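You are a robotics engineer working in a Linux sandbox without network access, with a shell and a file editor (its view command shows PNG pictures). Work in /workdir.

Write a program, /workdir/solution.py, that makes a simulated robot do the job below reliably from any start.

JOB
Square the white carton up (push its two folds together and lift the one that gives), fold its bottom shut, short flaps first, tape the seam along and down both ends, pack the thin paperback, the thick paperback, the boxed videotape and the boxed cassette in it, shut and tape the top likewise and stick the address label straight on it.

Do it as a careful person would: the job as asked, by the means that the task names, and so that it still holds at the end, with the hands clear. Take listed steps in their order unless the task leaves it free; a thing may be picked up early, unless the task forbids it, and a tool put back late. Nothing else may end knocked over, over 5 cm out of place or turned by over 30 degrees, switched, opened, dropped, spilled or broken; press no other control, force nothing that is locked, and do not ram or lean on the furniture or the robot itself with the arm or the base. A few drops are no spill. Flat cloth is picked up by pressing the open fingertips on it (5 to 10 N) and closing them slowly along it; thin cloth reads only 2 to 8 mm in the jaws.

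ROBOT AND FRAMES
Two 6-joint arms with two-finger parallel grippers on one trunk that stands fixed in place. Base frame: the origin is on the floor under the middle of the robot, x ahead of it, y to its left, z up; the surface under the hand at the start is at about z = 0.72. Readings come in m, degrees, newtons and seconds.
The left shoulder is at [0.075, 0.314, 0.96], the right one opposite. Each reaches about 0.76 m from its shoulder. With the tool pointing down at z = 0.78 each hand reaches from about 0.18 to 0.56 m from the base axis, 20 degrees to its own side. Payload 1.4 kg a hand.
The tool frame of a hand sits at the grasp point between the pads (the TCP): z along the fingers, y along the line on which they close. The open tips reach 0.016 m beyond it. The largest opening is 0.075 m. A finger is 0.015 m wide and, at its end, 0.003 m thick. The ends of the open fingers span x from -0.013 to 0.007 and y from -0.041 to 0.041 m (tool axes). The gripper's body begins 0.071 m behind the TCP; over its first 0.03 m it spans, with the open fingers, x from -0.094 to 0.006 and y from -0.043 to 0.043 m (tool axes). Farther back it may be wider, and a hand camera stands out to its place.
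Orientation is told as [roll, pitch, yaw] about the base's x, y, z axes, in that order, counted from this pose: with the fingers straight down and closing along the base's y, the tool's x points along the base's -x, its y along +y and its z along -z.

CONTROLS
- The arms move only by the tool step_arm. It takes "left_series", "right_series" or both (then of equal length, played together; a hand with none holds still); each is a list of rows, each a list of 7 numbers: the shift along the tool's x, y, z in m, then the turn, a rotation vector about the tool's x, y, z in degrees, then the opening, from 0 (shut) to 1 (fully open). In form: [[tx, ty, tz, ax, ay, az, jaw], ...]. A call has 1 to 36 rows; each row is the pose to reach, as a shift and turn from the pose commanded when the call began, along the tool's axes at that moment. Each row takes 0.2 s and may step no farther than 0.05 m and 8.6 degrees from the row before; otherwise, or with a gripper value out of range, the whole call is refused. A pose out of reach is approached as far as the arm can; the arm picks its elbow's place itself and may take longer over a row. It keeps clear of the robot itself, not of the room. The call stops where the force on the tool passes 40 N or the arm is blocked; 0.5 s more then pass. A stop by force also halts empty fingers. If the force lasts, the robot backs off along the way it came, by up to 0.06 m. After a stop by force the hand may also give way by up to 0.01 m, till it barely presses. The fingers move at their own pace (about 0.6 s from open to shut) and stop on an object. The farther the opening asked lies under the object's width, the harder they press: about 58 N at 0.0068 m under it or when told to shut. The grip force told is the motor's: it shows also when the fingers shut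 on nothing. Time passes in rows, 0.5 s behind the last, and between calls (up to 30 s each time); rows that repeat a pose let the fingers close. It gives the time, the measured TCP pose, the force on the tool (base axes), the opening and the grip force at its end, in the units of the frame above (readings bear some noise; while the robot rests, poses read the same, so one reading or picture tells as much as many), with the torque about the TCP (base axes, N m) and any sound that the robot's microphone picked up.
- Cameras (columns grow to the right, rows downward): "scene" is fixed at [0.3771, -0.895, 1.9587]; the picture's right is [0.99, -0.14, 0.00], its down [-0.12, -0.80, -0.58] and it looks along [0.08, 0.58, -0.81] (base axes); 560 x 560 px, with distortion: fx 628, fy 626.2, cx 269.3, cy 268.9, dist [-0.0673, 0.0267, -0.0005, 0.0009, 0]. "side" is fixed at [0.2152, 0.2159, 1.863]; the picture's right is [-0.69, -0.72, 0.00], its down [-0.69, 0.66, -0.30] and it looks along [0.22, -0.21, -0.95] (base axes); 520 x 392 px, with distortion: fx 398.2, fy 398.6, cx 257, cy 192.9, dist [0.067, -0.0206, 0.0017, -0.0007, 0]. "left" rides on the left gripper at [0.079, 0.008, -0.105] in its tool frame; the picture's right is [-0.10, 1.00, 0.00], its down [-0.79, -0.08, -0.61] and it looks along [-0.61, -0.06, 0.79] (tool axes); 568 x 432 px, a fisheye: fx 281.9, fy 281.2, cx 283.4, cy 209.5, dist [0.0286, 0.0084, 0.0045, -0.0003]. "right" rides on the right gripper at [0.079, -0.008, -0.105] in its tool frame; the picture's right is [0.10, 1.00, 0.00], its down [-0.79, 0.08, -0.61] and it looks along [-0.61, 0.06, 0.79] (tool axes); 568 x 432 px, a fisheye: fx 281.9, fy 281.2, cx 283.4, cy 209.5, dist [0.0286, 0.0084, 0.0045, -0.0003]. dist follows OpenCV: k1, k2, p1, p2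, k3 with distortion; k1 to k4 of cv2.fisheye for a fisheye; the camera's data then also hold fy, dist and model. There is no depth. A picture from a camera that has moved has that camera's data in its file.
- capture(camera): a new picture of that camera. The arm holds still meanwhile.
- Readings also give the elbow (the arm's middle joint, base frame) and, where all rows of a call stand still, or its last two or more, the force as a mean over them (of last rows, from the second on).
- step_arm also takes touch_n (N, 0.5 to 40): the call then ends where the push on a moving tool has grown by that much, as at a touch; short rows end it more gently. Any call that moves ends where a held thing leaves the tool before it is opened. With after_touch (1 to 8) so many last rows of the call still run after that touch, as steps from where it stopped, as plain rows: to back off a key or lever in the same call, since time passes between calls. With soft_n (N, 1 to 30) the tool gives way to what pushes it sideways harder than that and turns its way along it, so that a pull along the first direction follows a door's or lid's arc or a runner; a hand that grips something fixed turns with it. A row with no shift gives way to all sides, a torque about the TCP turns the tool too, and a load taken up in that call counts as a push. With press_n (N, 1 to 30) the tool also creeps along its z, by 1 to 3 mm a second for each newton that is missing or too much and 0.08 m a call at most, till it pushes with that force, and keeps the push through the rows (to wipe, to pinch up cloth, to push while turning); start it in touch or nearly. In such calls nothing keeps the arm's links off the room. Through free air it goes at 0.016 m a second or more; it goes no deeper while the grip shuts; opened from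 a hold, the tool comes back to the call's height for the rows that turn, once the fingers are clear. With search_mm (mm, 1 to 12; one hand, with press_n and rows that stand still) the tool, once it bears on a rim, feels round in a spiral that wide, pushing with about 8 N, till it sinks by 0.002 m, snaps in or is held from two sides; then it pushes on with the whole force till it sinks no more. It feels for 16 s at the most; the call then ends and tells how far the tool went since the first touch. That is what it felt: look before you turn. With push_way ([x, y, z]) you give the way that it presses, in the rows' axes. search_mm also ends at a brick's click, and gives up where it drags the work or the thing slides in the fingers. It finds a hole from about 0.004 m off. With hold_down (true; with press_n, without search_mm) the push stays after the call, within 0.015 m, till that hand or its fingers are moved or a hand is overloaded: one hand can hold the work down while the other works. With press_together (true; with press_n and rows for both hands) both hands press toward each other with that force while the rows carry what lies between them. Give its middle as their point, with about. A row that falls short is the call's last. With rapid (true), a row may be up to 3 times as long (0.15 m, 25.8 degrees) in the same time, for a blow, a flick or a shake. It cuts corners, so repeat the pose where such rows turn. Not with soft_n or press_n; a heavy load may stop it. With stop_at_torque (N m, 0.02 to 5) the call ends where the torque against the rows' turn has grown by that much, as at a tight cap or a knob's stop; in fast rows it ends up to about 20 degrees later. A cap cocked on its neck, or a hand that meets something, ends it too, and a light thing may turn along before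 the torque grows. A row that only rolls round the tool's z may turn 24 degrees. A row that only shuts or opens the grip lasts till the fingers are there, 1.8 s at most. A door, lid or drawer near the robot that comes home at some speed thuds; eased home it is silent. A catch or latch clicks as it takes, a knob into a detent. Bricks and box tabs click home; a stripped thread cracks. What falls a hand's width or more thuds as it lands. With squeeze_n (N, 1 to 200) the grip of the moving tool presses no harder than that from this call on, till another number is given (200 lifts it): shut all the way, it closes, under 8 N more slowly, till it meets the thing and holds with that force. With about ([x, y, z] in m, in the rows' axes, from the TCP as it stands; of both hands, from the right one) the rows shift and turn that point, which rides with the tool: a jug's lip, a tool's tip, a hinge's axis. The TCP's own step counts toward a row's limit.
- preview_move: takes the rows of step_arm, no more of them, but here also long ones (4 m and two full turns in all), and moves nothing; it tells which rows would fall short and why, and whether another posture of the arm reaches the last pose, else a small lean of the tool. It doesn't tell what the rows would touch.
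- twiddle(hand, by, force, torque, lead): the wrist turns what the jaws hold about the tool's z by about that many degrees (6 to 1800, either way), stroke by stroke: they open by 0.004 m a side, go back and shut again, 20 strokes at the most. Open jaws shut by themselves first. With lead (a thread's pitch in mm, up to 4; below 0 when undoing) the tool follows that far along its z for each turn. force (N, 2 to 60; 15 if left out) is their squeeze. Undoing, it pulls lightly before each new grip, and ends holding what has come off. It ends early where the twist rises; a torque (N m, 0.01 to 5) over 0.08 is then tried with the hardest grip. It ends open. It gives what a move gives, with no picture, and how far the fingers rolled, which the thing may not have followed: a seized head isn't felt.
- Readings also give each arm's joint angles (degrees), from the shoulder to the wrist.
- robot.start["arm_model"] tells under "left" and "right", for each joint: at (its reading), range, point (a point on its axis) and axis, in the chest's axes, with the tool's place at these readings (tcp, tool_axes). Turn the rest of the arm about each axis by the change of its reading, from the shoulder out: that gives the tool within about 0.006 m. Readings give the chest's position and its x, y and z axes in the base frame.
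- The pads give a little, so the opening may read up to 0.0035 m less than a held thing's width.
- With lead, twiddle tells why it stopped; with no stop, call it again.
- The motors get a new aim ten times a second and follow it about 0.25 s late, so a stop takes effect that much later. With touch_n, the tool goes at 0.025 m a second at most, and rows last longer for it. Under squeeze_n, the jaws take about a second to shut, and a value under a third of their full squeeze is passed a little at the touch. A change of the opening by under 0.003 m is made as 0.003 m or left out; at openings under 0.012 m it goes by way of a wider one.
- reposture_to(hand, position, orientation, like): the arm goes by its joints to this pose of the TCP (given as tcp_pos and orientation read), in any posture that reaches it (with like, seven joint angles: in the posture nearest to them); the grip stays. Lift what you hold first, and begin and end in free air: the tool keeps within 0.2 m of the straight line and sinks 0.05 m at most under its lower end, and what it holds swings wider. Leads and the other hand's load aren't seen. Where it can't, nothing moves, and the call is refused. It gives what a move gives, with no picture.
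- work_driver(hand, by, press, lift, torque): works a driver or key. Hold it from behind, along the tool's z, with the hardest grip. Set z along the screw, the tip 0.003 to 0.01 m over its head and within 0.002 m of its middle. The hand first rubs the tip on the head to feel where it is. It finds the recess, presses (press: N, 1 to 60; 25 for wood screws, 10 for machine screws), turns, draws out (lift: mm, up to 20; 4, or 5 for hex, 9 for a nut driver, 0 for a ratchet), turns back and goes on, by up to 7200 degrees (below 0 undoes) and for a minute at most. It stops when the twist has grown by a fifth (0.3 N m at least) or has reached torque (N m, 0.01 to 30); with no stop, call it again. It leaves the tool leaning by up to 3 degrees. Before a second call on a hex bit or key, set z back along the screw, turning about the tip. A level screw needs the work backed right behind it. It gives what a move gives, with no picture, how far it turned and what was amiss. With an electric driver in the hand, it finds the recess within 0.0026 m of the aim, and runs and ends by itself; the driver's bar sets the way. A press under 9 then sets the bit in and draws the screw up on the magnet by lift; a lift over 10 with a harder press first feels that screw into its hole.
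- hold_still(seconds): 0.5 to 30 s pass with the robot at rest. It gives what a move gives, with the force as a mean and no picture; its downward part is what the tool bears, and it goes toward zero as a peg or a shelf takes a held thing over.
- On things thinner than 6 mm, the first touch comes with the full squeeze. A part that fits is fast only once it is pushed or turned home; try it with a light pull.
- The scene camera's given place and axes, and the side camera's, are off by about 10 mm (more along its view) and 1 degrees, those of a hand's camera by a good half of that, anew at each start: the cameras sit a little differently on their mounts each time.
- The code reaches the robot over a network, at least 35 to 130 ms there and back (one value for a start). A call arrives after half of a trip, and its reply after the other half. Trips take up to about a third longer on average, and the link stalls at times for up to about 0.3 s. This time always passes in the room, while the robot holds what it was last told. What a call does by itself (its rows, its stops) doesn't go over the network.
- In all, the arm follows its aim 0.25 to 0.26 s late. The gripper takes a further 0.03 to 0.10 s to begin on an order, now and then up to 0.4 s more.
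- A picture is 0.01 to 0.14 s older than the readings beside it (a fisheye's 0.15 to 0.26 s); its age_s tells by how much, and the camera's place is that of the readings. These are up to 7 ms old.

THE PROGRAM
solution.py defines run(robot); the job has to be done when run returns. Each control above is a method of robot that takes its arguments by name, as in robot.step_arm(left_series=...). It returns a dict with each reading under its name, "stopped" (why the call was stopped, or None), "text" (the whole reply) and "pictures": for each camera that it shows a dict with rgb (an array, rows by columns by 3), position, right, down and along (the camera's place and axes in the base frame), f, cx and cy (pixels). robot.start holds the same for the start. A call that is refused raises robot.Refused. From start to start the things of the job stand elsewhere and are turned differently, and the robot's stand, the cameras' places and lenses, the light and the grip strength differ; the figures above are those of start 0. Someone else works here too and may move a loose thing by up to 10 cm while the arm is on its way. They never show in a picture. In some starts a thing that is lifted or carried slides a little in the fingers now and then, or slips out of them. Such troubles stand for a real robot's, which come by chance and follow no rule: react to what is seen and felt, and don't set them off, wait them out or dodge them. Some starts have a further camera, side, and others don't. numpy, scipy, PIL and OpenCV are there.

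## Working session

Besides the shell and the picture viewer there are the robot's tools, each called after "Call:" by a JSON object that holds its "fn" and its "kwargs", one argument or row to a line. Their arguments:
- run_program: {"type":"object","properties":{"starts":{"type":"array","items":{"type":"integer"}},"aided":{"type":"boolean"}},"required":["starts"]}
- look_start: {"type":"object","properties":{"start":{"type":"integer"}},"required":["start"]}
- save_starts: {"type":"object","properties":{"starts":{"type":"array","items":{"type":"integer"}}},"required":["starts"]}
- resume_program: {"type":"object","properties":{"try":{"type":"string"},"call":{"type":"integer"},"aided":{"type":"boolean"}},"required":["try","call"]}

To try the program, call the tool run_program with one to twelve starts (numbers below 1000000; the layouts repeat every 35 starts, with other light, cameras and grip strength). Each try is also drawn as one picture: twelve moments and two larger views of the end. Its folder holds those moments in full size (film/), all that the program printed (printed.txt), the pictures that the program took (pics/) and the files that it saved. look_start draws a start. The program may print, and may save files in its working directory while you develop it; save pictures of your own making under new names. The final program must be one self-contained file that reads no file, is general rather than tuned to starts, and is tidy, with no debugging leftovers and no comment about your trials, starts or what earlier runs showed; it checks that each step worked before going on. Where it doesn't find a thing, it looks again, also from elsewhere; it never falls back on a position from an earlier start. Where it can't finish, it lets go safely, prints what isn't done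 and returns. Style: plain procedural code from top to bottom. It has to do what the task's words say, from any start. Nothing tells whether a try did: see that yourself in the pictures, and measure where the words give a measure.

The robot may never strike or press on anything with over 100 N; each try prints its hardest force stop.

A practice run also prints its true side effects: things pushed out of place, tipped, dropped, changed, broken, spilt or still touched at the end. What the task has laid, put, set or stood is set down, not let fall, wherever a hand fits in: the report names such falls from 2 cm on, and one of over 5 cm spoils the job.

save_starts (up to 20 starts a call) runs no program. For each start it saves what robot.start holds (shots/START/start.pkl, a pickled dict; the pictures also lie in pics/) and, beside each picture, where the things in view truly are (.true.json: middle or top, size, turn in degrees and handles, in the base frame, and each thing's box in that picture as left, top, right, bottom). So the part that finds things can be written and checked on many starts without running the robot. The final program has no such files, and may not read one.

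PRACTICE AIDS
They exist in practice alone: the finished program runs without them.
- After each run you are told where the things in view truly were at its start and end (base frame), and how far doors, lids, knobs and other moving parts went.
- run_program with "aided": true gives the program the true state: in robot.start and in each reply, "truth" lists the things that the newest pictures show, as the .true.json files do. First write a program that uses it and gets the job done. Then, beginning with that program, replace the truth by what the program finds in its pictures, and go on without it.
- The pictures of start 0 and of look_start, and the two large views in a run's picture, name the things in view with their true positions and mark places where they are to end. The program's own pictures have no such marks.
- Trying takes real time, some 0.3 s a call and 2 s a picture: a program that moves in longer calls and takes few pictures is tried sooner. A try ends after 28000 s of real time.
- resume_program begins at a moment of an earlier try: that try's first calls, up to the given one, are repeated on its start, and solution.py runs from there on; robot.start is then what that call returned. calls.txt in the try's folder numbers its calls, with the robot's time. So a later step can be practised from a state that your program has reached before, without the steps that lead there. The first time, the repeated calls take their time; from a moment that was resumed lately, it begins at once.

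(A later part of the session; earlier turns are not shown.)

Call:
{"fn": "run_program", "kwargs": {
  "starts": [43,45,61,62,16,22,24,25,31,63],
  "aided": true
}}

```text
start 43: the program ran to its end; ended at 151 s after 92 calls; force stops 0; side effects: none; picture: runs/105_start43/film.png
truly, at the start (base frame, m): white carton middle [0.406, 0.115, 0.722], turned -94.0 degrees; thin paperback middle [0.517, 0.347, 0.782], turned 143.0 degrees; white carton inside top [0.349, 0.119, 0.798], turned -94.0 degrees; thick paperback middle [0.472, 0.38, 0.783], turned 143.0 degrees; boxed videotape middle [0.424, 0.416, 0.78], turned 143.0 degrees; boxed cassette middle [0.382, 0.448, 0.763], turned 143.0 degrees; address label middle [0.394, -0.394, 0.803], turned -92.0 degrees; white carton back bottom flap middle [0.295, -0.028, 0.731], turned to 0.0 degrees (shut 90.0, open 0.0); white carton back wall middle [0.397, -0.035, 0.731], turned to 178.0 degrees (shut 90.0, open 0.0); order rack middle [0.45, 0.397, 0.735], turned 143.0 degrees; white carton front bottom flap middle [0.305, 0.122, 0.722], turned to 0.0 degrees (shut 90.0, open 0.0); white carton left bottom flap middle [0.311, 0.156, 0.728], turned to 0.0 degrees (shut 90.0, open 0.0); white carton left wall middle [0.409, 0.15, 0.728], turned to 2.0 degrees (shut 90.0, open 0.0); white carton back top flap middle [0.498, -0.041, 0.731], turned to 0.0 degrees (shut 90.0, open 0.0); white carton front top flap middle [0.507, 0.108, 0.722], turned to 0.0 degrees (shut 90.0, open 0.0); white carton left top flap middle [0.506, 0.144, 0.728], turned to 0.0 degrees (shut 90.0, open 0.0)
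truly, at the end (base frame, m): white carton middle [0.387, -0.012, 0.722], turned -85.0 degrees; thin paperback middle [0.517, 0.347, 0.782], turned 143.0 degrees; thick paperback middle [0.472, 0.38, 0.783], turned 143.0 degrees; boxed videotape middle [0.424, 0.416, 0.78], turned 143.0 degrees; boxed cassette middle [0.382, 0.448, 0.763], turned 143.0 degrees; address label middle [0.394, -0.394, 0.803], turned -92.0 degrees; white carton right bottom flap middle [0.299, -0.13, 0.799], turned to -0.8 degrees (shut 90.0, open 0.0); white carton back bottom flap middle [0.286, -0.016, 0.875], turned to 0.0 degrees (shut 90.0, open 0.0); white carton left bottom flap middle [0.281, 0.093, 0.799], turned to 0.0 degrees (shut 90.0, open 0.0); white carton right wall middle [0.396, -0.121, 0.799], turned to 91.7 degrees (shut 90.0, open 0.0); white carton left wall middle [0.378, 0.101, 0.799], turned to 91.7 degrees (shut 90.0, open 0.0); white carton back wall middle [0.387, -0.008, 0.875], turned to 88.3 degrees (shut 90.0, open 0.0); white carton left top flap middle [0.475, 0.11, 0.799], turned to 0.0 degrees (shut 90.0, open 0.0); white carton right top flap middle [0.493, -0.113, 0.799], turned to -0.0 degrees (shut 90.0, open 0.0); white carton back top flap middle [0.488, 0.001, 0.875], turned to 0.0 degrees (shut 90.0, open 0.0); blue tape gun middle [0.463, -0.255, 0.757], turned 0.0 degrees
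truly, parts that move: white carton back bottom flap turns from 90 (shut) to 0 (open) degrees: 0 at the start, 0 to 0 on the way, 0 at the end; white carton back wall turns from 90 (shut) to 0 (open) degrees: 178 at the start, 45 to 178 on the way, 88.3 at the end; white carton front bottom flap turns from 90 (shut) to 0 (open) degrees: 0 at the start, 0 to 0.4 on the way, 0.4 at the end; white carton left bottom flap turns from 90 (shut) to 0 (open) degrees: 0 at the start, 0 to 0 on the way, 0 at the end; white carton left wall turns from 90 (shut) to 0 (open) degrees: 2 at the start, 2 to 135 on the way, 91.7 at the end; white carton back top flap turns from 90 (shut) to 0 (open) degrees: 0 at the start, 0 to 0 on the way, 0 at the end; white carton front top flap turns from 90 (shut) to 0 (open) degrees: 0 at the start, 0 to 0.3 on the way, 0.3 at the end; white carton left top flap turns from 90 (shut) to 0 (open) degrees: 0 at the start, 0 to 0 on the way, 0 at the end

start 45: the program ran to its end; ended at 154 s after 96 calls; force stops 0; side effects: none; picture: runs/105_start45/film.png
truly, at the start (base frame, m): white carton middle [0.428, 0.04, 0.722], turned -74.0 degrees; thin paperback middle [0.43, 0.245, 0.782], turned 103.0 degrees; white carton inside top [0.373, 0.024, 0.798], turned -74.0 degrees; thick paperback middle [0.417, 0.299, 0.783], turned 103.0 degrees; boxed videotape middle [0.403, 0.357, 0.78], turned 103.0 degrees; boxed cassette middle [0.391, 0.409, 0.763], turned 103.0 degrees; address label middle [0.387, -0.458, 0.803], turned -89.0 degrees; label feeder middle [0.413, -0.458, 0.765], turned -89.0 degrees; blue tape gun middle [0.448, -0.315, 0.757], turned 3.0 degrees; taping board middle [0.45, -0.389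, 0.724], turned -89.0 degrees; order rack middle [0.41, 0.327, 0.735], turned 103.0 degrees; white carton back bottom flap middle [0.372, -0.132, 0.731], turned to 0.0 degrees (shut 90.0, open 0.0)
truly, at the end (base frame, m): white carton middle [0.529, -0.103, 0.722], turned -81.0 degrees; thin paperback middle [0.43, 0.245, 0.782], turned 103.0 degrees; white carton inside top [0.473, -0.112, 0.798], turned -81.0 degrees; thick paperback middle [0.417, 0.299, 0.783], turned 103.0 degrees; boxed videotape middle [0.403, 0.357, 0.78], turned 103.0 degrees; boxed cassette middle [0.391, 0.409, 0.763], turned 103.0 degrees; address label middle [0.387, -0.458, 0.803], turned -89.0 degrees; white carton back bottom flap middle [0.428, -0.114, 0.875], turned to 0.0 degrees (shut 90.0, open 0.0); white carton right bottom flap middle [0.45, -0.227, 0.799], turned to 0.0 degrees (shut 90.0, open 0.0); white carton back wall middle [0.528, -0.098, 0.875], turned to 88.2 degrees (shut 90.0, open 0.0); white carton left bottom flap middle [0.415, -0.006, 0.799], turned to 0.0 degrees (shut 90.0, open 0.0); white carton right wall middle [0.546, -0.211, 0.799], turned to 91.8 degrees (shut 90.0, open 0.0); blue tape gun middle [0.447, -0.315, 0.757], turned 3.0 degrees; white carton front bottom flap middle [0.429, -0.119, 0.722], turned to 0.1 degrees (shut 90.0, open 0.0); order rack middle [0.41, 0.327, 0.735], turned 103.0 degrees; white carton left wall middle [0.511, 0.01, 0.799], turned to 91.8 degrees (shut 90.0, open 0.0)
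truly, parts that move: white carton back bottom flap turns from 90 (shut) to 0 (open) degrees: 0 at the start, 0 to 0 on the way, 0 at the end; white carton back wall turns from 90 (shut) to 0 (open) degrees: 178 at the start, 45 to 178 on the way, 88.2 at the end; white carton right bottom flap turns from 90 (shut) to 0 (open) degrees: -0 at the start, -0 to -0 on the way, 0 at the end; white carton left bottom flap turns from 90 (shut) to 0 (open) degrees: 0 at the start, 0 to 0 on the way, 0 at the end; white carton front bottom flap turns from 90 (shut) to 0 (open) degrees: 0 at the start, 0 to 0.1 on the way, 0.1 at the end; white carton left wall turns from 90 (shut) to 0 (open) degrees: 2 at the start, 2 to 135.1 on the way, 91.8 at the end; white carton left top flap turns from 90 (shut) to 0 (open) degrees: 0 at the start, 0 to 0 on the way, 0 at the end; white carton front top flap turns from 90 (shut) to 0 (open) degrees: 0 at the start, 0 to 0.1 on the way, 0.1 at the end

start 61: the program ran to its end; ended at 171 s after 111 calls; force stops 0; side effects: none; picture: runs/105_start61/film.png
truly, at the start (base frame, m): white carton middle [0.455, 0.063, 0.722], turned -75.0 degrees; thin paperback middle [0.329, 0.349, 0.782], turned -15.0 degrees; white carton inside top [0.4, 0.049, 0.798], turned -75.0 degrees; thick paperback middle [0.383, 0.335, 0.783], turned -15.0 degrees; boxed videotape middle [0.44, 0.319, 0.78], turned -15.0 degrees; boxed cassette middle [0.491, 0.305, 0.763], turned -15.0 degrees; address label middle [0.394, -0.455, 0.803], turned -89.0 degrees; label feeder middle [0.42, -0.455, 0.765], turned -89.0 degrees; taping board middle [0.458, -0.386, 0.724], turned -89.0 degrees; blue tape gun middle [0.455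, -0.312, 0.757], turned 3.0 degrees; order rack middle [0.41, 0.327, 0.735], turned -15.0 degrees; white carton right bottom flap middle [0.409, -0.14, 0.724], turned to -0.0 degrees (shut 90.0, open 0.0); white carton back bottom flap middle [0.396, -0.108, 0.731], turned to 0.0 degrees (shut 90.0, open 0.0)
truly, at the end (base frame, m): white carton middle [0.375, -0.106, 0.722], turned -100.0 degrees; thin paperback middle [0.329, 0.349, 0.782], turned -15.0 degrees; white carton inside top [0.319, -0.096, 0.798], turned -100.0 degrees; thick paperback middle [0.383, 0.335, 0.783], turned -15.0 degrees; boxed videotape middle [0.44, 0.319, 0.78], turned -15.0 degrees; boxed cassette middle [0.491, 0.305, 0.763], turned -15.0 degrees; address label middle [0.394, -0.455, 0.803], turned -89.0 degrees; white carton back bottom flap middle [0.274, -0.094, 0.875], turned to 0.0 degrees (shut 90.0, open 0.0); white carton back wall middle [0.374, -0.112, 0.875], turned to 92.3 degrees (shut 90.0, open 0.0); white carton right bottom flap middle [0.259, -0.202, 0.798], turned to 0.0 degrees (shut 90.0, open 0.0); white carton right wall middle [0.355, -0.219, 0.799], turned to 87.7 degrees (shut 90.0, open 0.0); white carton back top flap middle [0.474, -0.129, 0.875], turned to 0.8 degrees (shut 90.0, open 0.0); white carton right top flap middle [0.451, -0.236, 0.798], turned to -0.5 degrees (shut 90.0, open 0.0); white carton left bottom flap middle [0.298, 0.018, 0.799], turned to 0.0 degrees (shut 90.0, open 0.0); white carton left wall middle [0.394, 0.001, 0.799], turned to 87.7 degrees (shut 90.0, open 0.0); white carton front bottom flap middle [0.275, -0.088, 0.722], turned to 0.5 degrees (shut 90.0, open 0.0)
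truly, parts that move: white carton right bottom flap turns from 90 (shut) to 0 (open) degrees: -0 at the start, -0 to -0 on the way, 0 at the end; white carton back bottom flap turns from 90 (shut) to 0 (open) degrees: 0 at the start, 0 to 0 on the way, 0 at the end; white carton back wall turns from 90 (shut) to 0 (open) degrees: 178 at the start, 45 to 178 on the way, 92.3 at the end; white carton right wall turns from 90 (shut) to 0 (open) degrees: 2 at the start, 2 to 135.1 on the way, 87.7 at the end; white carton left bottom flap turns from 90 (shut) to 0 (open) degrees: 0 at the start, 0 to 0 on the way, 0 at the end; white carton front bottom flap turns from 90 (shut) to 0 (open) degrees: 0 at the start, 0 to 0.5 on the way, 0.5 at the end; white carton left wall turns from 90 (shut) to 0 (open) degrees: 2 at the start, 2 to 135.1 on the way, 87.7 at the end; white carton back top flap turns from 90 (shut) to 0 (open) degrees: 0 at the start, 0 to 0.8 on the way, 0.8 at the end

start 62: the program ran to its end; ended at 410 s after 288 calls; force stops 0; side effects: none; picture: runs/105_start62/film.png
truly, at the start (base frame, m): white carton middle [0.446, 0.068, 0.722], turned -84.0 degrees; thin paperback middle [0.417, 0.274, 0.782], turned 88.0 degrees; white carton inside top [0.389, 0.062, 0.798], turned -84.0 degrees; thick paperback middle [0.418, 0.33, 0.783], turned 88.0 degrees; boxed videotape middle [0.42, 0.39, 0.78], turned 88.0 degrees; boxed cassette middle [0.422, 0.443, 0.763], turned 88.0 degrees; address label middle [0.485, -0.428, 0.803], turned -80.0 degrees; white carton left bottom flap middle [0.346, 0.093, 0.728], turned to 0.0 degrees (shut 90.0, open 0.0); white carton back bottom flap middle [0.36, -0.091,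 0.731], turned to 0.0 degrees (shut 90.0, open 0.0); order rack middle [0.419, 0.358, 0.735], turned 88.0 degrees; white carton front bottom flap middle [0.345, 0.058, 0.722], turned to 0.0 degrees (shut 90.0, open 0.0); white carton left wall middle [0.443, 0.103, 0.728], turned to 2.0 degrees (shut 90.0, open 0.0); white carton back wall middle [0.461, -0.081, 0.731], turned to 178.0 degrees (shut 90.0, open 0.0); white carton left top flap middle [0.54, 0.112, 0.728], turned to 0.0 degrees (shut 90.0, open 0.0); white carton front top flap middle [0.547, 0.078, 0.722], turned to 0.0 degrees (shut 90.0, open 0.0); white carton back top flap middle [0.562, -0.072, 0.731], turned to 0.0 degrees (shut 90.0, open 0.0)
truly, at the end (base frame, m): white carton middle [0.493, -0.035, 0.722], turned -108.0 degrees; thin paperback middle [0.406, 0.275, 0.782], turned 66.0 degrees; white carton inside top [0.439, -0.017, 0.798], turned -108.0 degrees; thick paperback middle [0.418, 0.33, 0.783], turned 78.0 degrees; boxed videotape middle [0.42, 0.39, 0.78], turned 78.0 degrees; boxed cassette middle [0.421, 0.443, 0.763], turned 78.0 degrees; address label middle [0.485, -0.428, 0.803], turned -80.0 degrees; white carton right bottom flap middle [0.365, -0.115, 0.798], turned to 0.0 degrees (shut 90.0, open 0.0); white carton back bottom flap middle [0.394, -0.011, 0.875], turned to 0.0 degrees (shut 90.0, open 0.0); white carton right wall middle [0.458, -0.145, 0.799], turned to 87.0 degrees (shut 90.0, open 0.0); white carton left bottom flap middle [0.433, 0.098, 0.799], turned to 0.0 degrees (shut 90.0, open 0.0); white carton back wall middle [0.491, -0.042, 0.875], turned to 93.0 degrees (shut 90.0, open 0.0); white carton right top flap middle [0.551, -0.174, 0.798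], turned to 1.3 degrees (shut 90.0, open 0.0); white carton left wall middle [0.526, 0.068, 0.799], turned to 87.0 degrees (shut 90.0, open 0.0); white carton back top flap middle [0.587, -0.073, 0.875], turned to 0.0 degrees (shut 90.0, open 0.0); order rack middle [0.419, 0.358, 0.735], turned 88.0 degrees
truly, parts that move: white carton left bottom flap turns from 90 (shut) to 0 (open) degrees: 0 at the start, 0 to 0 on the way, 0 at the end; white carton back bottom flap turns from 90 (shut) to 0 (open) degrees: 0 at the start, 0 to 0 on the way, 0 at the end; white carton front bottom flap turns from 90 (shut) to 0 (open) degrees: 0 at the start, 0 to 0.3 on the way, 0.3 at the end; white carton left wall turns from 90 (shut) to 0 (open) degrees: 2 at the start, 2 to 135 on the way, 87 at the end; white carton back wall turns from 90 (shut) to 0 (open) degrees: 178 at the start, 45 to 178 on the way, 93 at the end; white carton left top flap turns from 90 (shut) to 0 (open) degrees: 0 at the start, 0 to 0 on the way, 0 at the end; white carton front top flap turns from 90 (shut) to 0 (open) degrees: 0 at the start, 0 to 0.1 on the way, 0.1 at the end; white carton back top flap turns from 90 (shut) to 0 (open) degrees: 0 at the start, 0 to 0 on the way, 0 at the end

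start 16: the program ran to its end; ended at 137 s after 87 calls; force stops 0; side effects: none; picture: runs/105_start16/film.png
truly, at the start (base frame, m): white carton middle [0.395, 0.081, 0.722], turned -79.0 degrees; thin paperback middle [0.384, 0.371, 0.782], turned -17.0 degrees; white carton inside top [0.339, 0.07, 0.798], turned -79.0 degrees; thick paperback middle [0.438, 0.355, 0.783], turned -17.0 degrees; boxed videotape middle [0.495, 0.338, 0.78], turned -17.0 degrees; boxed cassette middle [0.545, 0.323, 0.763], turned -17.0 degrees; address label middle [0.439, -0.511, 0.803], turned -81.0 degrees; white carton back bottom flap middle [0.324, -0.086, 0.731], turned to 0.0 degrees (shut 90.0, open 0.0); white carton right bottom flap middle [0.334, -0.119, 0.724], turned to -0.0 degrees (shut 90.0, open 0.0); white carton front bottom flap middle [0.295, 0.062, 0.722], turned to 0.0 degrees (shut 90.0, open 0.0); white carton left bottom flap middle [0.293, 0.097, 0.728], turned to 0.0 degrees (shut 90.0, open 0.0); white carton back wall middle [0.423, -0.066, 0.731], turned to 178.0 degrees (shut 90.0, open 0.0); white carton right wall middle [0.43, -0.101, 0.724], turned to 2.0 degrees (shut 90.0, open 0.0); white carton left wall middle [0.388, 0.115, 0.728], turned to 2.0 degrees (shut 90.0, open 0.0); white carton back top flap middle [0.523, -0.047, 0.731], turned to 0.0 degrees (shut 90.0, open 0.0); white carton right top flap middle [0.526, -0.082, 0.724], turned to -0.0 degrees (shut 90.0, open 0.0)
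truly, at the end (base frame, m): white carton middle [0.391, -0.109, 0.722], turned -89.0 degrees; thin paperback middle [0.384, 0.371, 0.782], turned -17.0 degrees; thick paperback middle [0.438, 0.355, 0.783], turned -17.0 degrees; boxed videotape middle [0.495, 0.338, 0.78], turned -17.0 degrees; boxed cassette middle [0.545, 0.323, 0.763], turned -17.0 degrees; address label middle [0.439, -0.511, 0.803], turned -81.0 degrees; white carton back bottom flap middle [0.29, -0.108, 0.875], turned to 0.0 degrees (shut 90.0, open 0.0); white carton back wall middle [0.391, -0.106, 0.875], turned to 88.9 degrees (shut 90.0, open 0.0); white carton right bottom flap middle [0.296, -0.222, 0.799], turned to 0.0 degrees (shut 90.0, open 0.0); white carton right wall middle [0.393, -0.22, 0.799], turned to 91.1 degrees (shut 90.0, open 0.0); white carton back top flap middle [0.492, -0.105, 0.875], turned to 0.0 degrees (shut 90.0, open 0.0); white carton right top flap middle [0.491, -0.218, 0.799], turned to -0.0 degrees (shut 90.0, open 0.0); white carton left bottom flap middle [0.292, 0.002, 0.799], turned to 0.0 degrees (shut 90.0, open 0.0); white carton left wall middle [0.389, 0.004, 0.799], turned to 91.1 degrees (shut 90.0, open 0.0); white carton front bottom flap middle [0.29, -0.111, 0.722], turned to 0.2 degrees (shut 90.0, open 0.0); white carton left top flap middle [0.487, 0.006, 0.799], turned to 0.0 degrees (shut 90.0, open 0.0)
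truly, parts that move: white carton back bottom flap turns from 90 (shut) to 0 (open) degrees: 0 at the start, 0 to 0 on the way, 0 at the end; white carton right bottom flap turns from 90 (shut) to 0 (open) degrees: -0 at the start, -0 to -0 on the way, 0 at the end; white carton front bottom flap turns from 90 (shut) to 0 (open) degrees: 0 at the start, 0 to 0.2 on the way, 0.2 at the end; white carton left bottom flap turns from 90 (shut) to 0 (open) degrees: 0 at the start, 0 to 0 on the way, 0 at the end; white carton back wall turns from 90 (shut) to 0 (open) degrees: 178 at the start, 45 to 178 on the way, 88.9 at the end; white carton right wall turns from 90 (shut) to 0 (open) degrees: 2 at the start, 2 to 135.1 on the way, 91.1 at the end; white carton left wall turns from 90 (shut) to 0 (open) degrees: 2 at the start, 2 to 135.1 on the way, 91.1 at the end; white carton back top flap turns from 90 (shut) to 0 (open) degrees: 0 at the start, 0 to 0 on the way, 0 at the end

start 22: the program ran to its end; ended at 142 s after 89 calls; force stops 0; side effects: none; picture: runs/105_start22/film.png
truly, at the start (base frame, m): thin paperback middle [0.527, 0.223, 0.782], turned 98.0 degrees; white carton inside top [0.451, 0.062, 0.798], turned -88.0 degrees; thick paperback middle [0.52, 0.278, 0.783], turned 98.0 degrees; boxed videotape middle [0.512, 0.337, 0.78], turned 98.0 degrees; boxed cassette middle [0.505, 0.39, 0.763], turned 98.0 degrees; address label middle [0.405, -0.451, 0.803], turned -88.0 degrees; white carton back bottom flap middle [0.412, -0.09, 0.731], turned to 0.0 degrees (shut 90.0, open 0.0); white carton front bottom flap middle [0.407, 0.06, 0.722], turned to 0.0 degrees (shut 90.0, open 0.0); white carton left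 bottom flap middle [0.409, 0.096, 0.728], turned to 0.0 degrees (shut 90.0, open 0.0); white carton back wall middle [0.513, -0.086, 0.731], turned to 178.0 degrees (shut 90.0, open 0.0); white carton left wall middle [0.507, 0.099, 0.728], turned to 2.0 degrees (shut 90.0, open 0.0); blue tape gun middle [0.465, -0.307, 0.757], turned 4.0 degrees; order rack middle [0.516, 0.306, 0.735], turned 98.0 degrees; white carton back top flap middle [0.614, -0.082, 0.731], turned to 0.0 degrees (shut 90.0, open 0.0)
truly, at the end (base frame, m): white carton middle [0.381, -0.072, 0.722], turned -89.0 degrees; thin paperback middle [0.527, 0.223, 0.782], turned 98.0 degrees; thick paperback middle [0.52, 0.278, 0.783], turned 98.0 degrees; boxed videotape middle [0.512, 0.337, 0.78], turned 98.0 degrees; boxed cassette middle [0.505, 0.39, 0.763], turned 98.0 degrees; address label middle [0.405, -0.451, 0.803], turned -88.0 degrees; white carton back bottom flap middle [0.28, -0.069, 0.875], turned to 0.0 degrees (shut 90.0, open 0.0); white carton back wall middle [0.381, -0.067, 0.875], turned to 88.2 degrees (shut 90.0, open 0.0); white carton right bottom flap middle [0.286, -0.183, 0.799], turned to -0.0 degrees (shut 90.0, open 0.0); white carton right wall middle [0.383, -0.181, 0.799], turned to 91.8 degrees (shut 90.0, open 0.0); white carton left bottom flap middle [0.282, 0.041, 0.799], turned to 0.0 degrees (shut 90.0, open 0.0); white carton back top flap middle [0.483, -0.066, 0.875], turned to 0.0 degrees (shut 90.0, open 0.0); white carton left wall middle [0.379, 0.042, 0.799], turned to 91.8 degrees (shut 90.0, open 0.0); white carton right top flap middle [0.48, -0.18, 0.799], turned to -0.0 degrees (shut 90.0, open 0.0); white carton left top flap middle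 [0.477, 0.044, 0.799], turned to 0.0 degrees (shut 90.0, open 0.0); white carton front bottom flap middle [0.28, -0.074, 0.722], turned to 0.3 degrees (shut 90.0, open 0.0)
truly, parts that move: white carton back bottom flap turns from 90 (shut) to 0 (open) degrees: 0 at the start, 0 to 0 on the way, 0 at the end; white carton front bottom flap turns from 90 (shut) to 0 (open) degrees: 0 at the start, 0 to 0.3 on the way, 0.3 at the end; white carton left bottom flap turns from 90 (shut) to 0 (open) degrees: 0 at the start, 0 to 0 on the way, 0 at the end; white carton back wall turns from 90 (shut) to 0 (open) degrees: 178 at the start, 45 to 178 on the way, 88.2 at the end; white carton left wall turns from 90 (shut) to 0 (open) degrees: 2 at the start, 2 to 135.1 on the way, 91.8 at the end; white carton back top flap turns from 90 (shut) to 0 (open) degrees: 0 at the start, 0 to 0 on the way, 0 at the end; white carton right bottom flap turns from 90 (shut) to 0 (open) degrees: -0 at the start, -0 to -0 on the way, -0 at the end; white carton right wall turns from 90 (shut) to 0 (open) degrees: 2 at the start, 2 to 135.1 on the way, 91.8 at the end

start 24: the program ran to its end; ended at 152 s after 93 calls; force stops 0; side effects: none; picture: runs/105_start24/film.png
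truly, at the start (base frame, m): white carton middle [0.515, 0.162, 0.722], turned -71.0 degrees; thin paperback middle [0.615, 0.389, 0.782], turned 113.0 degrees; white carton inside top [0.46, 0.143, 0.798], turned -71.0 degrees; thick paperback middle [0.593, 0.44, 0.783], turned 113.0 degrees; boxed videotape middle [0.57, 0.495, 0.78], turned 113.0 degrees; boxed cassette middle [0.549, 0.543, 0.763], turned 113.0 degrees; address label middle [0.455, -0.408, 0.803], turned -88.0 degrees; white carton back bottom flap middle [0.466, -0.013, 0.731], turned to 0.0 degrees (shut 90.0, open 0.0); white carton front bottom flap middle [0.418, 0.129, 0.722], turned to 0.0 degrees (shut 90.0, open 0.0); white carton left bottom flap middle [0.411, 0.164, 0.728], turned to 0.0 degrees (shut 90.0, open 0.0); white carton right bottom flap middle [0.481, -0.045, 0.724], turned to -0.0 degrees (shut 90.0, open 0.0); white carton back wall middle [0.562, 0.019, 0.731], turned to 178.0 degrees (shut 90.0, open 0.0); white carton left wall middle [0.503, 0.195, 0.728], turned to 2.0 degrees (shut 90.0, open 0.0); white carton right wall middle [0.573, -0.014, 0.724], turned to 2.0 degrees (shut 90.0, open 0.0); blue tape gun middle [0.514, -0.264, 0.757], turned 4.0 degrees
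truly, at the end (base frame, m): white carton middle [0.529, 0.05, 0.722], turned -71.0 degrees; thin paperback middle [0.615, 0.389, 0.782], turned 113.0 degrees; white carton inside top [0.475, 0.032, 0.798], turned -71.0 degrees; thick paperback middle [0.593, 0.44, 0.783], turned 113.0 degrees; boxed videotape middle [0.57, 0.495, 0.78], turned 113.0 degrees; boxed cassette middle [0.549, 0.543, 0.763], turned 113.0 degrees; address label middle [0.455, -0.408, 0.803], turned -88.0 degrees; white carton left bottom flap middle [0.4, 0.127, 0.799], turned to 0.0 degrees (shut 90.0, open 0.0); white carton back bottom flap middle [0.431, 0.022, 0.875], turned to 0.0 degrees (shut 90.0, open 0.0); white carton left wall middle [0.492, 0.158, 0.799], turned to 91.7 degrees (shut 90.0, open 0.0); white carton right bottom flap middle [0.472, -0.086, 0.799], turned to -1.4 degrees (shut 90.0, open 0.0); white carton back wall middle [0.527, 0.055, 0.875], turned to 88.3 degrees (shut 90.0, open 0.0); white carton left top flap middle [0.584, 0.19, 0.799], turned to 0.0 degrees (shut 90.0, open 0.0); blue tape gun middle [0.514, -0.264, 0.757], turned 4.0 degrees; white carton front bottom flap middle [0.433, 0.017, 0.722], turned to 0.3 degrees (shut 90.0, open 0.0); white carton back top flap middle [0.623, 0.087, 0.875], turned to 0.0 degrees (shut 90.0, open 0.0)
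truly, parts that move: white carton back bottom flap turns from 90 (shut) to 0 (open) degrees: 0 at the start, 0 to 0 on the way, 0 at the end; white carton front bottom flap turns from 90 (shut) to 0 (open) degrees: 0 at the start, 0 to 0.3 on the way, 0.3 at the end; white carton left bottom flap turns from 90 (shut) to 0 (open) degrees: 0 at the start, 0 to 0 on the way, 0 at the end; white carton right bottom flap turns from 90 (shut) to 0 (open) degrees: -0 at the start, -1.4 to -0 on the way, -1.4 at the end; white carton back wall turns from 90 (shut) to 0 (open) degrees: 178 at the start, 45 to 178 on the way, 88.3 at the end; white carton left wall turns from 90 (shut) to 0 (open) degrees: 2 at the start, 2 to 135 on the way, 91.7 at the end; white carton right wall turns from 90 (shut) to 0 (open) degrees: 2 at the start, 2 to 135 on the way, 91.7 at the end; white carton left top flap turns from 90 (shut) to 0 (open) degrees: 0 at the start, 0 to 0 on the way, 0 at the end

start 25: the program ran to its end; ended at 185 s after 108 calls; force stops 0; side effects: none; picture: runs/105_start25/film.png
truly, at the start (base frame, m): white carton middle [0.39, -0.027, 0.722], turned -93.0 degrees; thin paperback middle [0.417, 0.339, 0.782], turned -60.0 degrees; white carton inside top [0.333, -0.025, 0.798], turned -93.0 degrees; thick paperback middle [0.445, 0.29, 0.783], turned -60.0 degrees; boxed videotape middle [0.475, 0.239, 0.78], turned -60.0 degrees; boxed cassette middle [0.501, 0.193, 0.763], turned -60.0 degrees; address label middle [0.354, -0.523, 0.803], turned -84.0 degrees; white carton back bottom flap middle [0.281, -0.172, 0.731], turned to 0.0 degrees (shut 90.0, open 0.0); white carton back wall middle [0.383, -0.177, 0.731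], turned to 178.0 degrees (shut 90.0, open 0.0); white carton front bottom flap middle [0.289, -0.022, 0.722], turned to 0.0 degrees (shut 90.0, open 0.0); white carton left bottom flap middle [0.294, 0.012, 0.728], turned to 0.0 degrees (shut 90.0, open 0.0); white carton left wall middle [0.392, 0.008, 0.728], turned to 2.0 degrees (shut 90.0, open 0.0); white carton back top flap middle [0.484, -0.182, 0.731], turned to 0.0 degrees (shut 90.0, open 0.0); white carton front top flap middle [0.491, -0.032, 0.722], turned to 0.0 degrees (shut 90.0, open 0.0); white carton left top flap middle [0.489, 0.003, 0.728], turned to 0.0 degrees (shut 90.0, open 0.0); blue tape gun middle [0.404, -0.376, 0.757], turned 8.0 degrees
truly, at the end (base frame, m): white carton middle [0.491, -0.13, 0.722], turned -63.0 degrees; thin paperback middle [0.417, 0.339, 0.782], turned -60.0 degrees; thick paperback middle [0.445, 0.29, 0.783], turned -60.0 degrees; boxed videotape middle [0.475, 0.239, 0.78], turned -60.0 degrees; boxed cassette middle [0.501, 0.193, 0.763], turned -60.0 degrees; address label middle [0.354, -0.523, 0.803], turned -84.0 degrees; white carton back bottom flap middle [0.399, -0.172, 0.875], turned to 0.0 degrees (shut 90.0, open 0.0); white carton back wall middle [0.489, -0.125, 0.875], turned to 88.2 degrees (shut 90.0, open 0.0); white carton left bottom flap middle [0.352, -0.073, 0.799], turned to 0.0 degrees (shut 90.0, open 0.0); white carton right bottom flap middle [0.454, -0.271, 0.798], turned to 1.2 degrees (shut 90.0, open 0.0); white carton front bottom flap middle [0.401, -0.176, 0.722], turned to 0.9 degrees (shut 90.0, open 0.0); white carton left wall middle [0.439, -0.028, 0.799], turned to 91.8 degrees (shut 90.0, open 0.0); white carton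 right wall middle [0.541, -0.227, 0.799], turned to 91.8 degrees (shut 90.0, open 0.0); order rack middle [0.459, 0.266, 0.735], turned -60.0 degrees; blue tape gun middle [0.404, -0.378, 0.757], turned 7.0 degrees; white carton back top flap middle [0.579, -0.079, 0.875], turned to 0.0 degrees (shut 90.0, open 0.0)
truly, parts that move: white carton back bottom flap turns from 90 (shut) to 0 (open) degrees: 0 at the start, 0 to 0 on the way, 0 at the end; white carton back wall turns from 90 (shut) to 0 (open) degrees: 178 at the start, 45 to 178 on the way, 88.2 at the end; white carton front bottom flap turns from 90 (shut) to 0 (open) degrees: 0 at the start, 0 to 0.9 on the way, 0.9 at the end; white carton left bottom flap turns from 90 (shut) to 0 (open) degrees: 0 at the start, 0 to 0 on the way, 0 at the end; white carton left wall turns from 90 (shut) to 0 (open) degrees: 2 at the start, 2 to 135 on the way, 91.8 at the end; white carton back top flap turns from 90 (shut) to 0 (open) degrees: 0 at the start, 0 to 0 on the way, 0 at the end; white carton front top flap turns from 90 (shut) to 0 (open) degrees: 0 at the start, 0 to 0.1 on the way, 0.1 at the end; white carton left top flap turns from 90 (shut) to 0 (open) degrees: 0 at the start, 0 to 0 on the way, 0 at the end

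start 31: the program ran to its end; ended at 165 s after 105 calls; force stops 0; side effects: none; picture: runs/105_start31/film.png
truly, at the start (base frame, m): white carton middle [0.485, 0.079, 0.722], turned -65.0 degrees; thin paperback middle [0.416, 0.325, 0.782], turned 17.0 degrees; white carton inside top [0.433, 0.055, 0.798], turned -65.0 degrees; thick paperback middle [0.469, 0.341, 0.783], turned 17.0 degrees; boxed videotape middle [0.526, 0.358, 0.78], turned 17.0 degrees; boxed cassette middle [0.577, 0.374, 0.763], turned 17.0 degrees; address label middle [0.434, -0.424, 0.803], turned -80.0 degrees; white carton front bottom flap middle [0.393, 0.037, 0.722], turned to 0.0 degrees (shut 90.0, open 0.0); white carton left bottom flap middle [0.382, 0.07, 0.728], turned to 0.0 degrees (shut 90.0, open 0.0); white carton back bottom flap middle [0.456, -0.1, 0.731], turned to 0.0 degrees (shut 90.0, open 0.0); white carton left wall middle [0.471, 0.111, 0.728], turned to 2.0 degrees (shut 90.0, open 0.0); white carton back wall middle [0.548, -0.057, 0.731], turned to 178.0 degrees (shut 90.0, open 0.0); blue tape gun middle [0.471, -0.273, 0.757], turned 12.0 degrees; order rack middle [0.496, 0.349, 0.735], turned 17.0 degrees; white carton left top flap middle [0.559, 0.152, 0.728], turned to 0.0 degrees (shut 90.0, open 0.0); white carton front top flap middle [0.577, 0.122, 0.722], turned to 0.0 degrees (shut 90.0, open 0.0)
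truly, at the end (base frame, m): white carton middle [0.37, -0.056, 0.722], turned -85.0 degrees; thin paperback middle [0.416, 0.325, 0.782], turned 17.0 degrees; thick paperback middle [0.469, 0.341, 0.783], turned 17.0 degrees; boxed videotape middle [0.526, 0.358, 0.78], turned 17.0 degrees; boxed cassette middle [0.577, 0.374, 0.763], turned 17.0 degrees; address label middle [0.434, -0.424, 0.803], turned -80.0 degrees; white carton back bottom flap middle [0.269, -0.06, 0.875], turned to 0.0 degrees (shut 90.0, open 0.0); white carton right bottom flap middle [0.283, -0.173, 0.799], turned to 0.0 degrees (shut 90.0, open 0.0); white carton back wall middle [0.37, -0.051, 0.875], turned to 88.3 degrees (shut 90.0, open 0.0); white carton right wall middle [0.38, -0.165, 0.799], turned to 91.7 degrees (shut 90.0, open 0.0); white carton left wall middle [0.36, 0.058, 0.799], turned to 91.7 degrees (shut 90.0, open 0.0); white carton left bottom flap middle [0.263, 0.049, 0.799], turned to 0.0 degrees (shut 90.0, open 0.0); white carton back top flap middle [0.471, -0.042, 0.875], turned to 0.0 degrees (shut 90.0, open 0.0); white carton right top flap middle [0.477, -0.156, 0.799], turned to 0.0 degrees (shut 90.0, open 0.0); white carton left top flap middle [0.457, 0.067, 0.799], turned to 0.0 degrees (shut 90.0, open 0.0); white carton front bottom flap middle [0.269, -0.065, 0.722], turned to 0.2 degrees (shut 90.0, open 0.0)
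truly, parts that move: white carton front bottom flap turns from 90 (shut) to 0 (open) degrees: 0 at the start, 0 to 0.2 on the way, 0.2 at the end; white carton left bottom flap turns from 90 (shut) to 0 (open) degrees: 0 at the start, 0 to 0 on the way, 0 at the end; white carton back bottom flap turns from 90 (shut) to 0 (open) degrees: 0 at the start, 0 to 0 on the way, 0 at the end; white carton left wall turns from 90 (shut) to 0 (open) degrees: 2 at the start, 2 to 135.1 on the way, 91.7 at the end; white carton back wall turns from 90 (shut) to 0 (open) degrees: 178 at the start, 45 to 178 on the way, 88.3 at the end; white carton left top flap turns from 90 (shut) to 0 (open) degrees: 0 at the start, 0 to 0 on the way, 0 at the end; white carton front top flap turns from 90 (shut) to 0 (open) degrees: 0 at the start, 0 to 0.1 on the way, 0.1 at the end; white carton right bottom flap turns from 90 (shut) to 0 (open) degrees: -0 at the start, -0 to -0 on the way, 0 at the end

start 63: the program ran to its end; ended at 124 s after 76 calls; force stops 0; side effects: none; picture: runs/105_start63/film.png
truly, at the start (base frame, m): white carton middle [0.436, 0.114, 0.722], turned -90.0 degrees; thin paperback middle [0.569, 0.502, 0.782], turned -121.0 degrees; white carton inside top [0.379, 0.115, 0.798], turned -90.0 degrees; thick paperback middle [0.54, 0.454, 0.783], turned -121.0 degrees; boxed videotape middle [0.509, 0.403, 0.78], turned -121.0 degrees; boxed cassette middle [0.482, 0.358, 0.763], turned -121.0 degrees; address label middle [0.468, -0.427, 0.803], turned -84.0 degrees; label feeder middle [0.494, -0.425, 0.765], turned -84.0 degrees; taping board middle [0.525, -0.353, 0.724], turned -84.0 degrees; blue tape gun middle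 [0.516, -0.279, 0.757], turned 8.0 degrees; white carton right bottom flap middle [0.337, -0.07, 0.724], turned to -0.0 degrees (shut 90.0, open 0.0); white carton right wall middle [0.435, -0.071, 0.724], turned to 2.0 degrees (shut 90.0, open 0.0); white carton back bottom flap middle [0.333, -0.035, 0.731], turned to 0.0 degrees (shut 90.0, open 0.0); white carton back wall middle [0.435, -0.036, 0.731], turned to 178.0 degrees (shut 90.0, open 0.0)
truly, at the end (base frame, m): white carton middle [0.46, -0.021, 0.722], turned -87.0 degrees; thin paperback middle [0.569, 0.502, 0.782], turned -121.0 degrees; thick paperback middle [0.54, 0.454, 0.783], turned -121.0 degrees; boxed videotape middle [0.509, 0.403, 0.78], turned -121.0 degrees; boxed cassette middle [0.482, 0.358, 0.763], turned -121.0 degrees; address label middle [0.468, -0.427, 0.803], turned -84.0 degrees; white carton right bottom flap middle [0.369, -0.137, 0.799], turned to -1.1 degrees (shut 90.0, open 0.0); white carton back bottom flap middle [0.359, -0.022, 0.875], turned to 0.0 degrees (shut 90.0, open 0.0); white carton left bottom flap middle [0.356, 0.087, 0.799], turned to -0.0 degrees (shut 90.0, open 0.0); white carton right wall middle [0.466, -0.131, 0.799], turned to 91.7 degrees (shut 90.0, open 0.0); white carton back wall middle [0.46, -0.017, 0.875], turned to 88.3 degrees (shut 90.0, open 0.0); white carton left wall middle [0.454, 0.093, 0.799], turned to 91.7 degrees (shut 90.0, open 0.0); white carton front bottom flap middle [0.359, -0.027, 0.722], turned to 0.2 degrees (shut 90.0, open 0.0); white carton right top flap middle [0.563, -0.125, 0.799], turned to -0.0 degrees (shut 90.0, open 0.0); white carton left top flap middle [0.551, 0.098, 0.799], turned to -0.0 degrees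 (shut 90.0, open 0.0); white carton back top flap middle [0.561, -0.011, 0.875], turned to 0.0 degrees (shut 90.0, open 0.0)
truly, parts that move: white carton right bottom flap turns from 90 (shut) to 0 (open) degrees: -0 at the start, -1.1 to -0 on the way, -1.1 at the end; white carton right wall turns from 90 (shut) to 0 (open) degrees: 2 at the start, 2 to 135 on the way, 91.7 at the end; white carton back bottom flap turns from 90 (shut) to 0 (open) degrees: 0 at the start, 0 to 0 on the way, 0 at the end; white carton back wall turns from 90 (shut) to 0 (open) degrees: 178 at the start, 45 to 178 on the way, 88.3 at the end; white carton right top flap turns from 90 (shut) to 0 (open) degrees: -0 at the start, -0 to -0 on the way, -0 at the end; white carton front bottom flap turns from 90 (shut) to 0 (open) degrees: 0 at the start, 0 to 0.2 on the way, 0.2 at the end; white carton left bottom flap turns from 90 (shut) to 0 (open) degrees: 0 at the start, 0 to 0 on the way, -0 at the end; white carton left wall turns from 90 (shut) to 0 (open) degrees: 2 at the start, 2 to 135 on the way, 91.7 at the end
```

```bash
cd /workdir && ls && wc -l src/*.py && cat lg.sh && cat anom.sh
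```

```text
anom.sh
dev.py
dry.py
dry_extra.py
ends.py
exp
fallback_101.py
final.py
last.sh
lg.sh
mk.sh
mont.py
old
pics
rips.py
rooms.py
runs
shots
solution.py
sq.py
src
st.py
start0
sub.py
summ.py
two.sh
txt.sh
v
   213 src/base.py
    95 src/calib.py
    75 src/cam.py
   127 src/carton.py
   219 src/dbg.py
   154 src/fold.py
   163 src/gun.py
    88 src/label.py
    48 src/main.py
   261 src/move.py
   243 src/pack.py
    94 src/see.py
   244 src/square.py
   124 src/stand.py
   156 src/tape.py
   142 src/things.py
    70 src/turn.py
  2516 total
#!/bin/bash
# usage: lg.sh [run-glob] ; env W width, X flaps to drop, G grep -v pattern
for d in $(ls -d runs/${1:-$(ls runs | tail -1 | cut -d_ -f1)}*); do echo "== $d"
cat $d/log.txt | grep -Ev "${G:-^$}" | sed -E "s/ ${X:-t}[bflr]=[-0-9.]+//g; s/ w[br]=[-0-9.]+//g; s/ tilt 90//; s/\. +/ /g; s/\.\]/]/g; s/  +/ /g; s/\b0\.([0-9])/.\1/g" | cut -c1-${W:-150}; done
#!/bin/bash
# anomalies of the runs matching a glob
for d in $(ls -d runs/${1}* | sort -t t -k3 -n); do echo "== $d"
grep -E "AGAIN|TROUBLE|!!|brown|locate again|showing|~~" $d/log.txt | grep -vE "~~.*heard: (rip|snap|, )*'|row 3 .left hand.: the held thing left" | sed -E "s/np.float64\(([0-9.]{1,4})[0-9]*\)/\1/g; s/  +/ /g" | sed -E "s/step_arm stopped in //; s/the force on the tool //; s/; the commanded.*//" | cut -c1-${W:-170} | tr '\n' '|'; echo; done
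```

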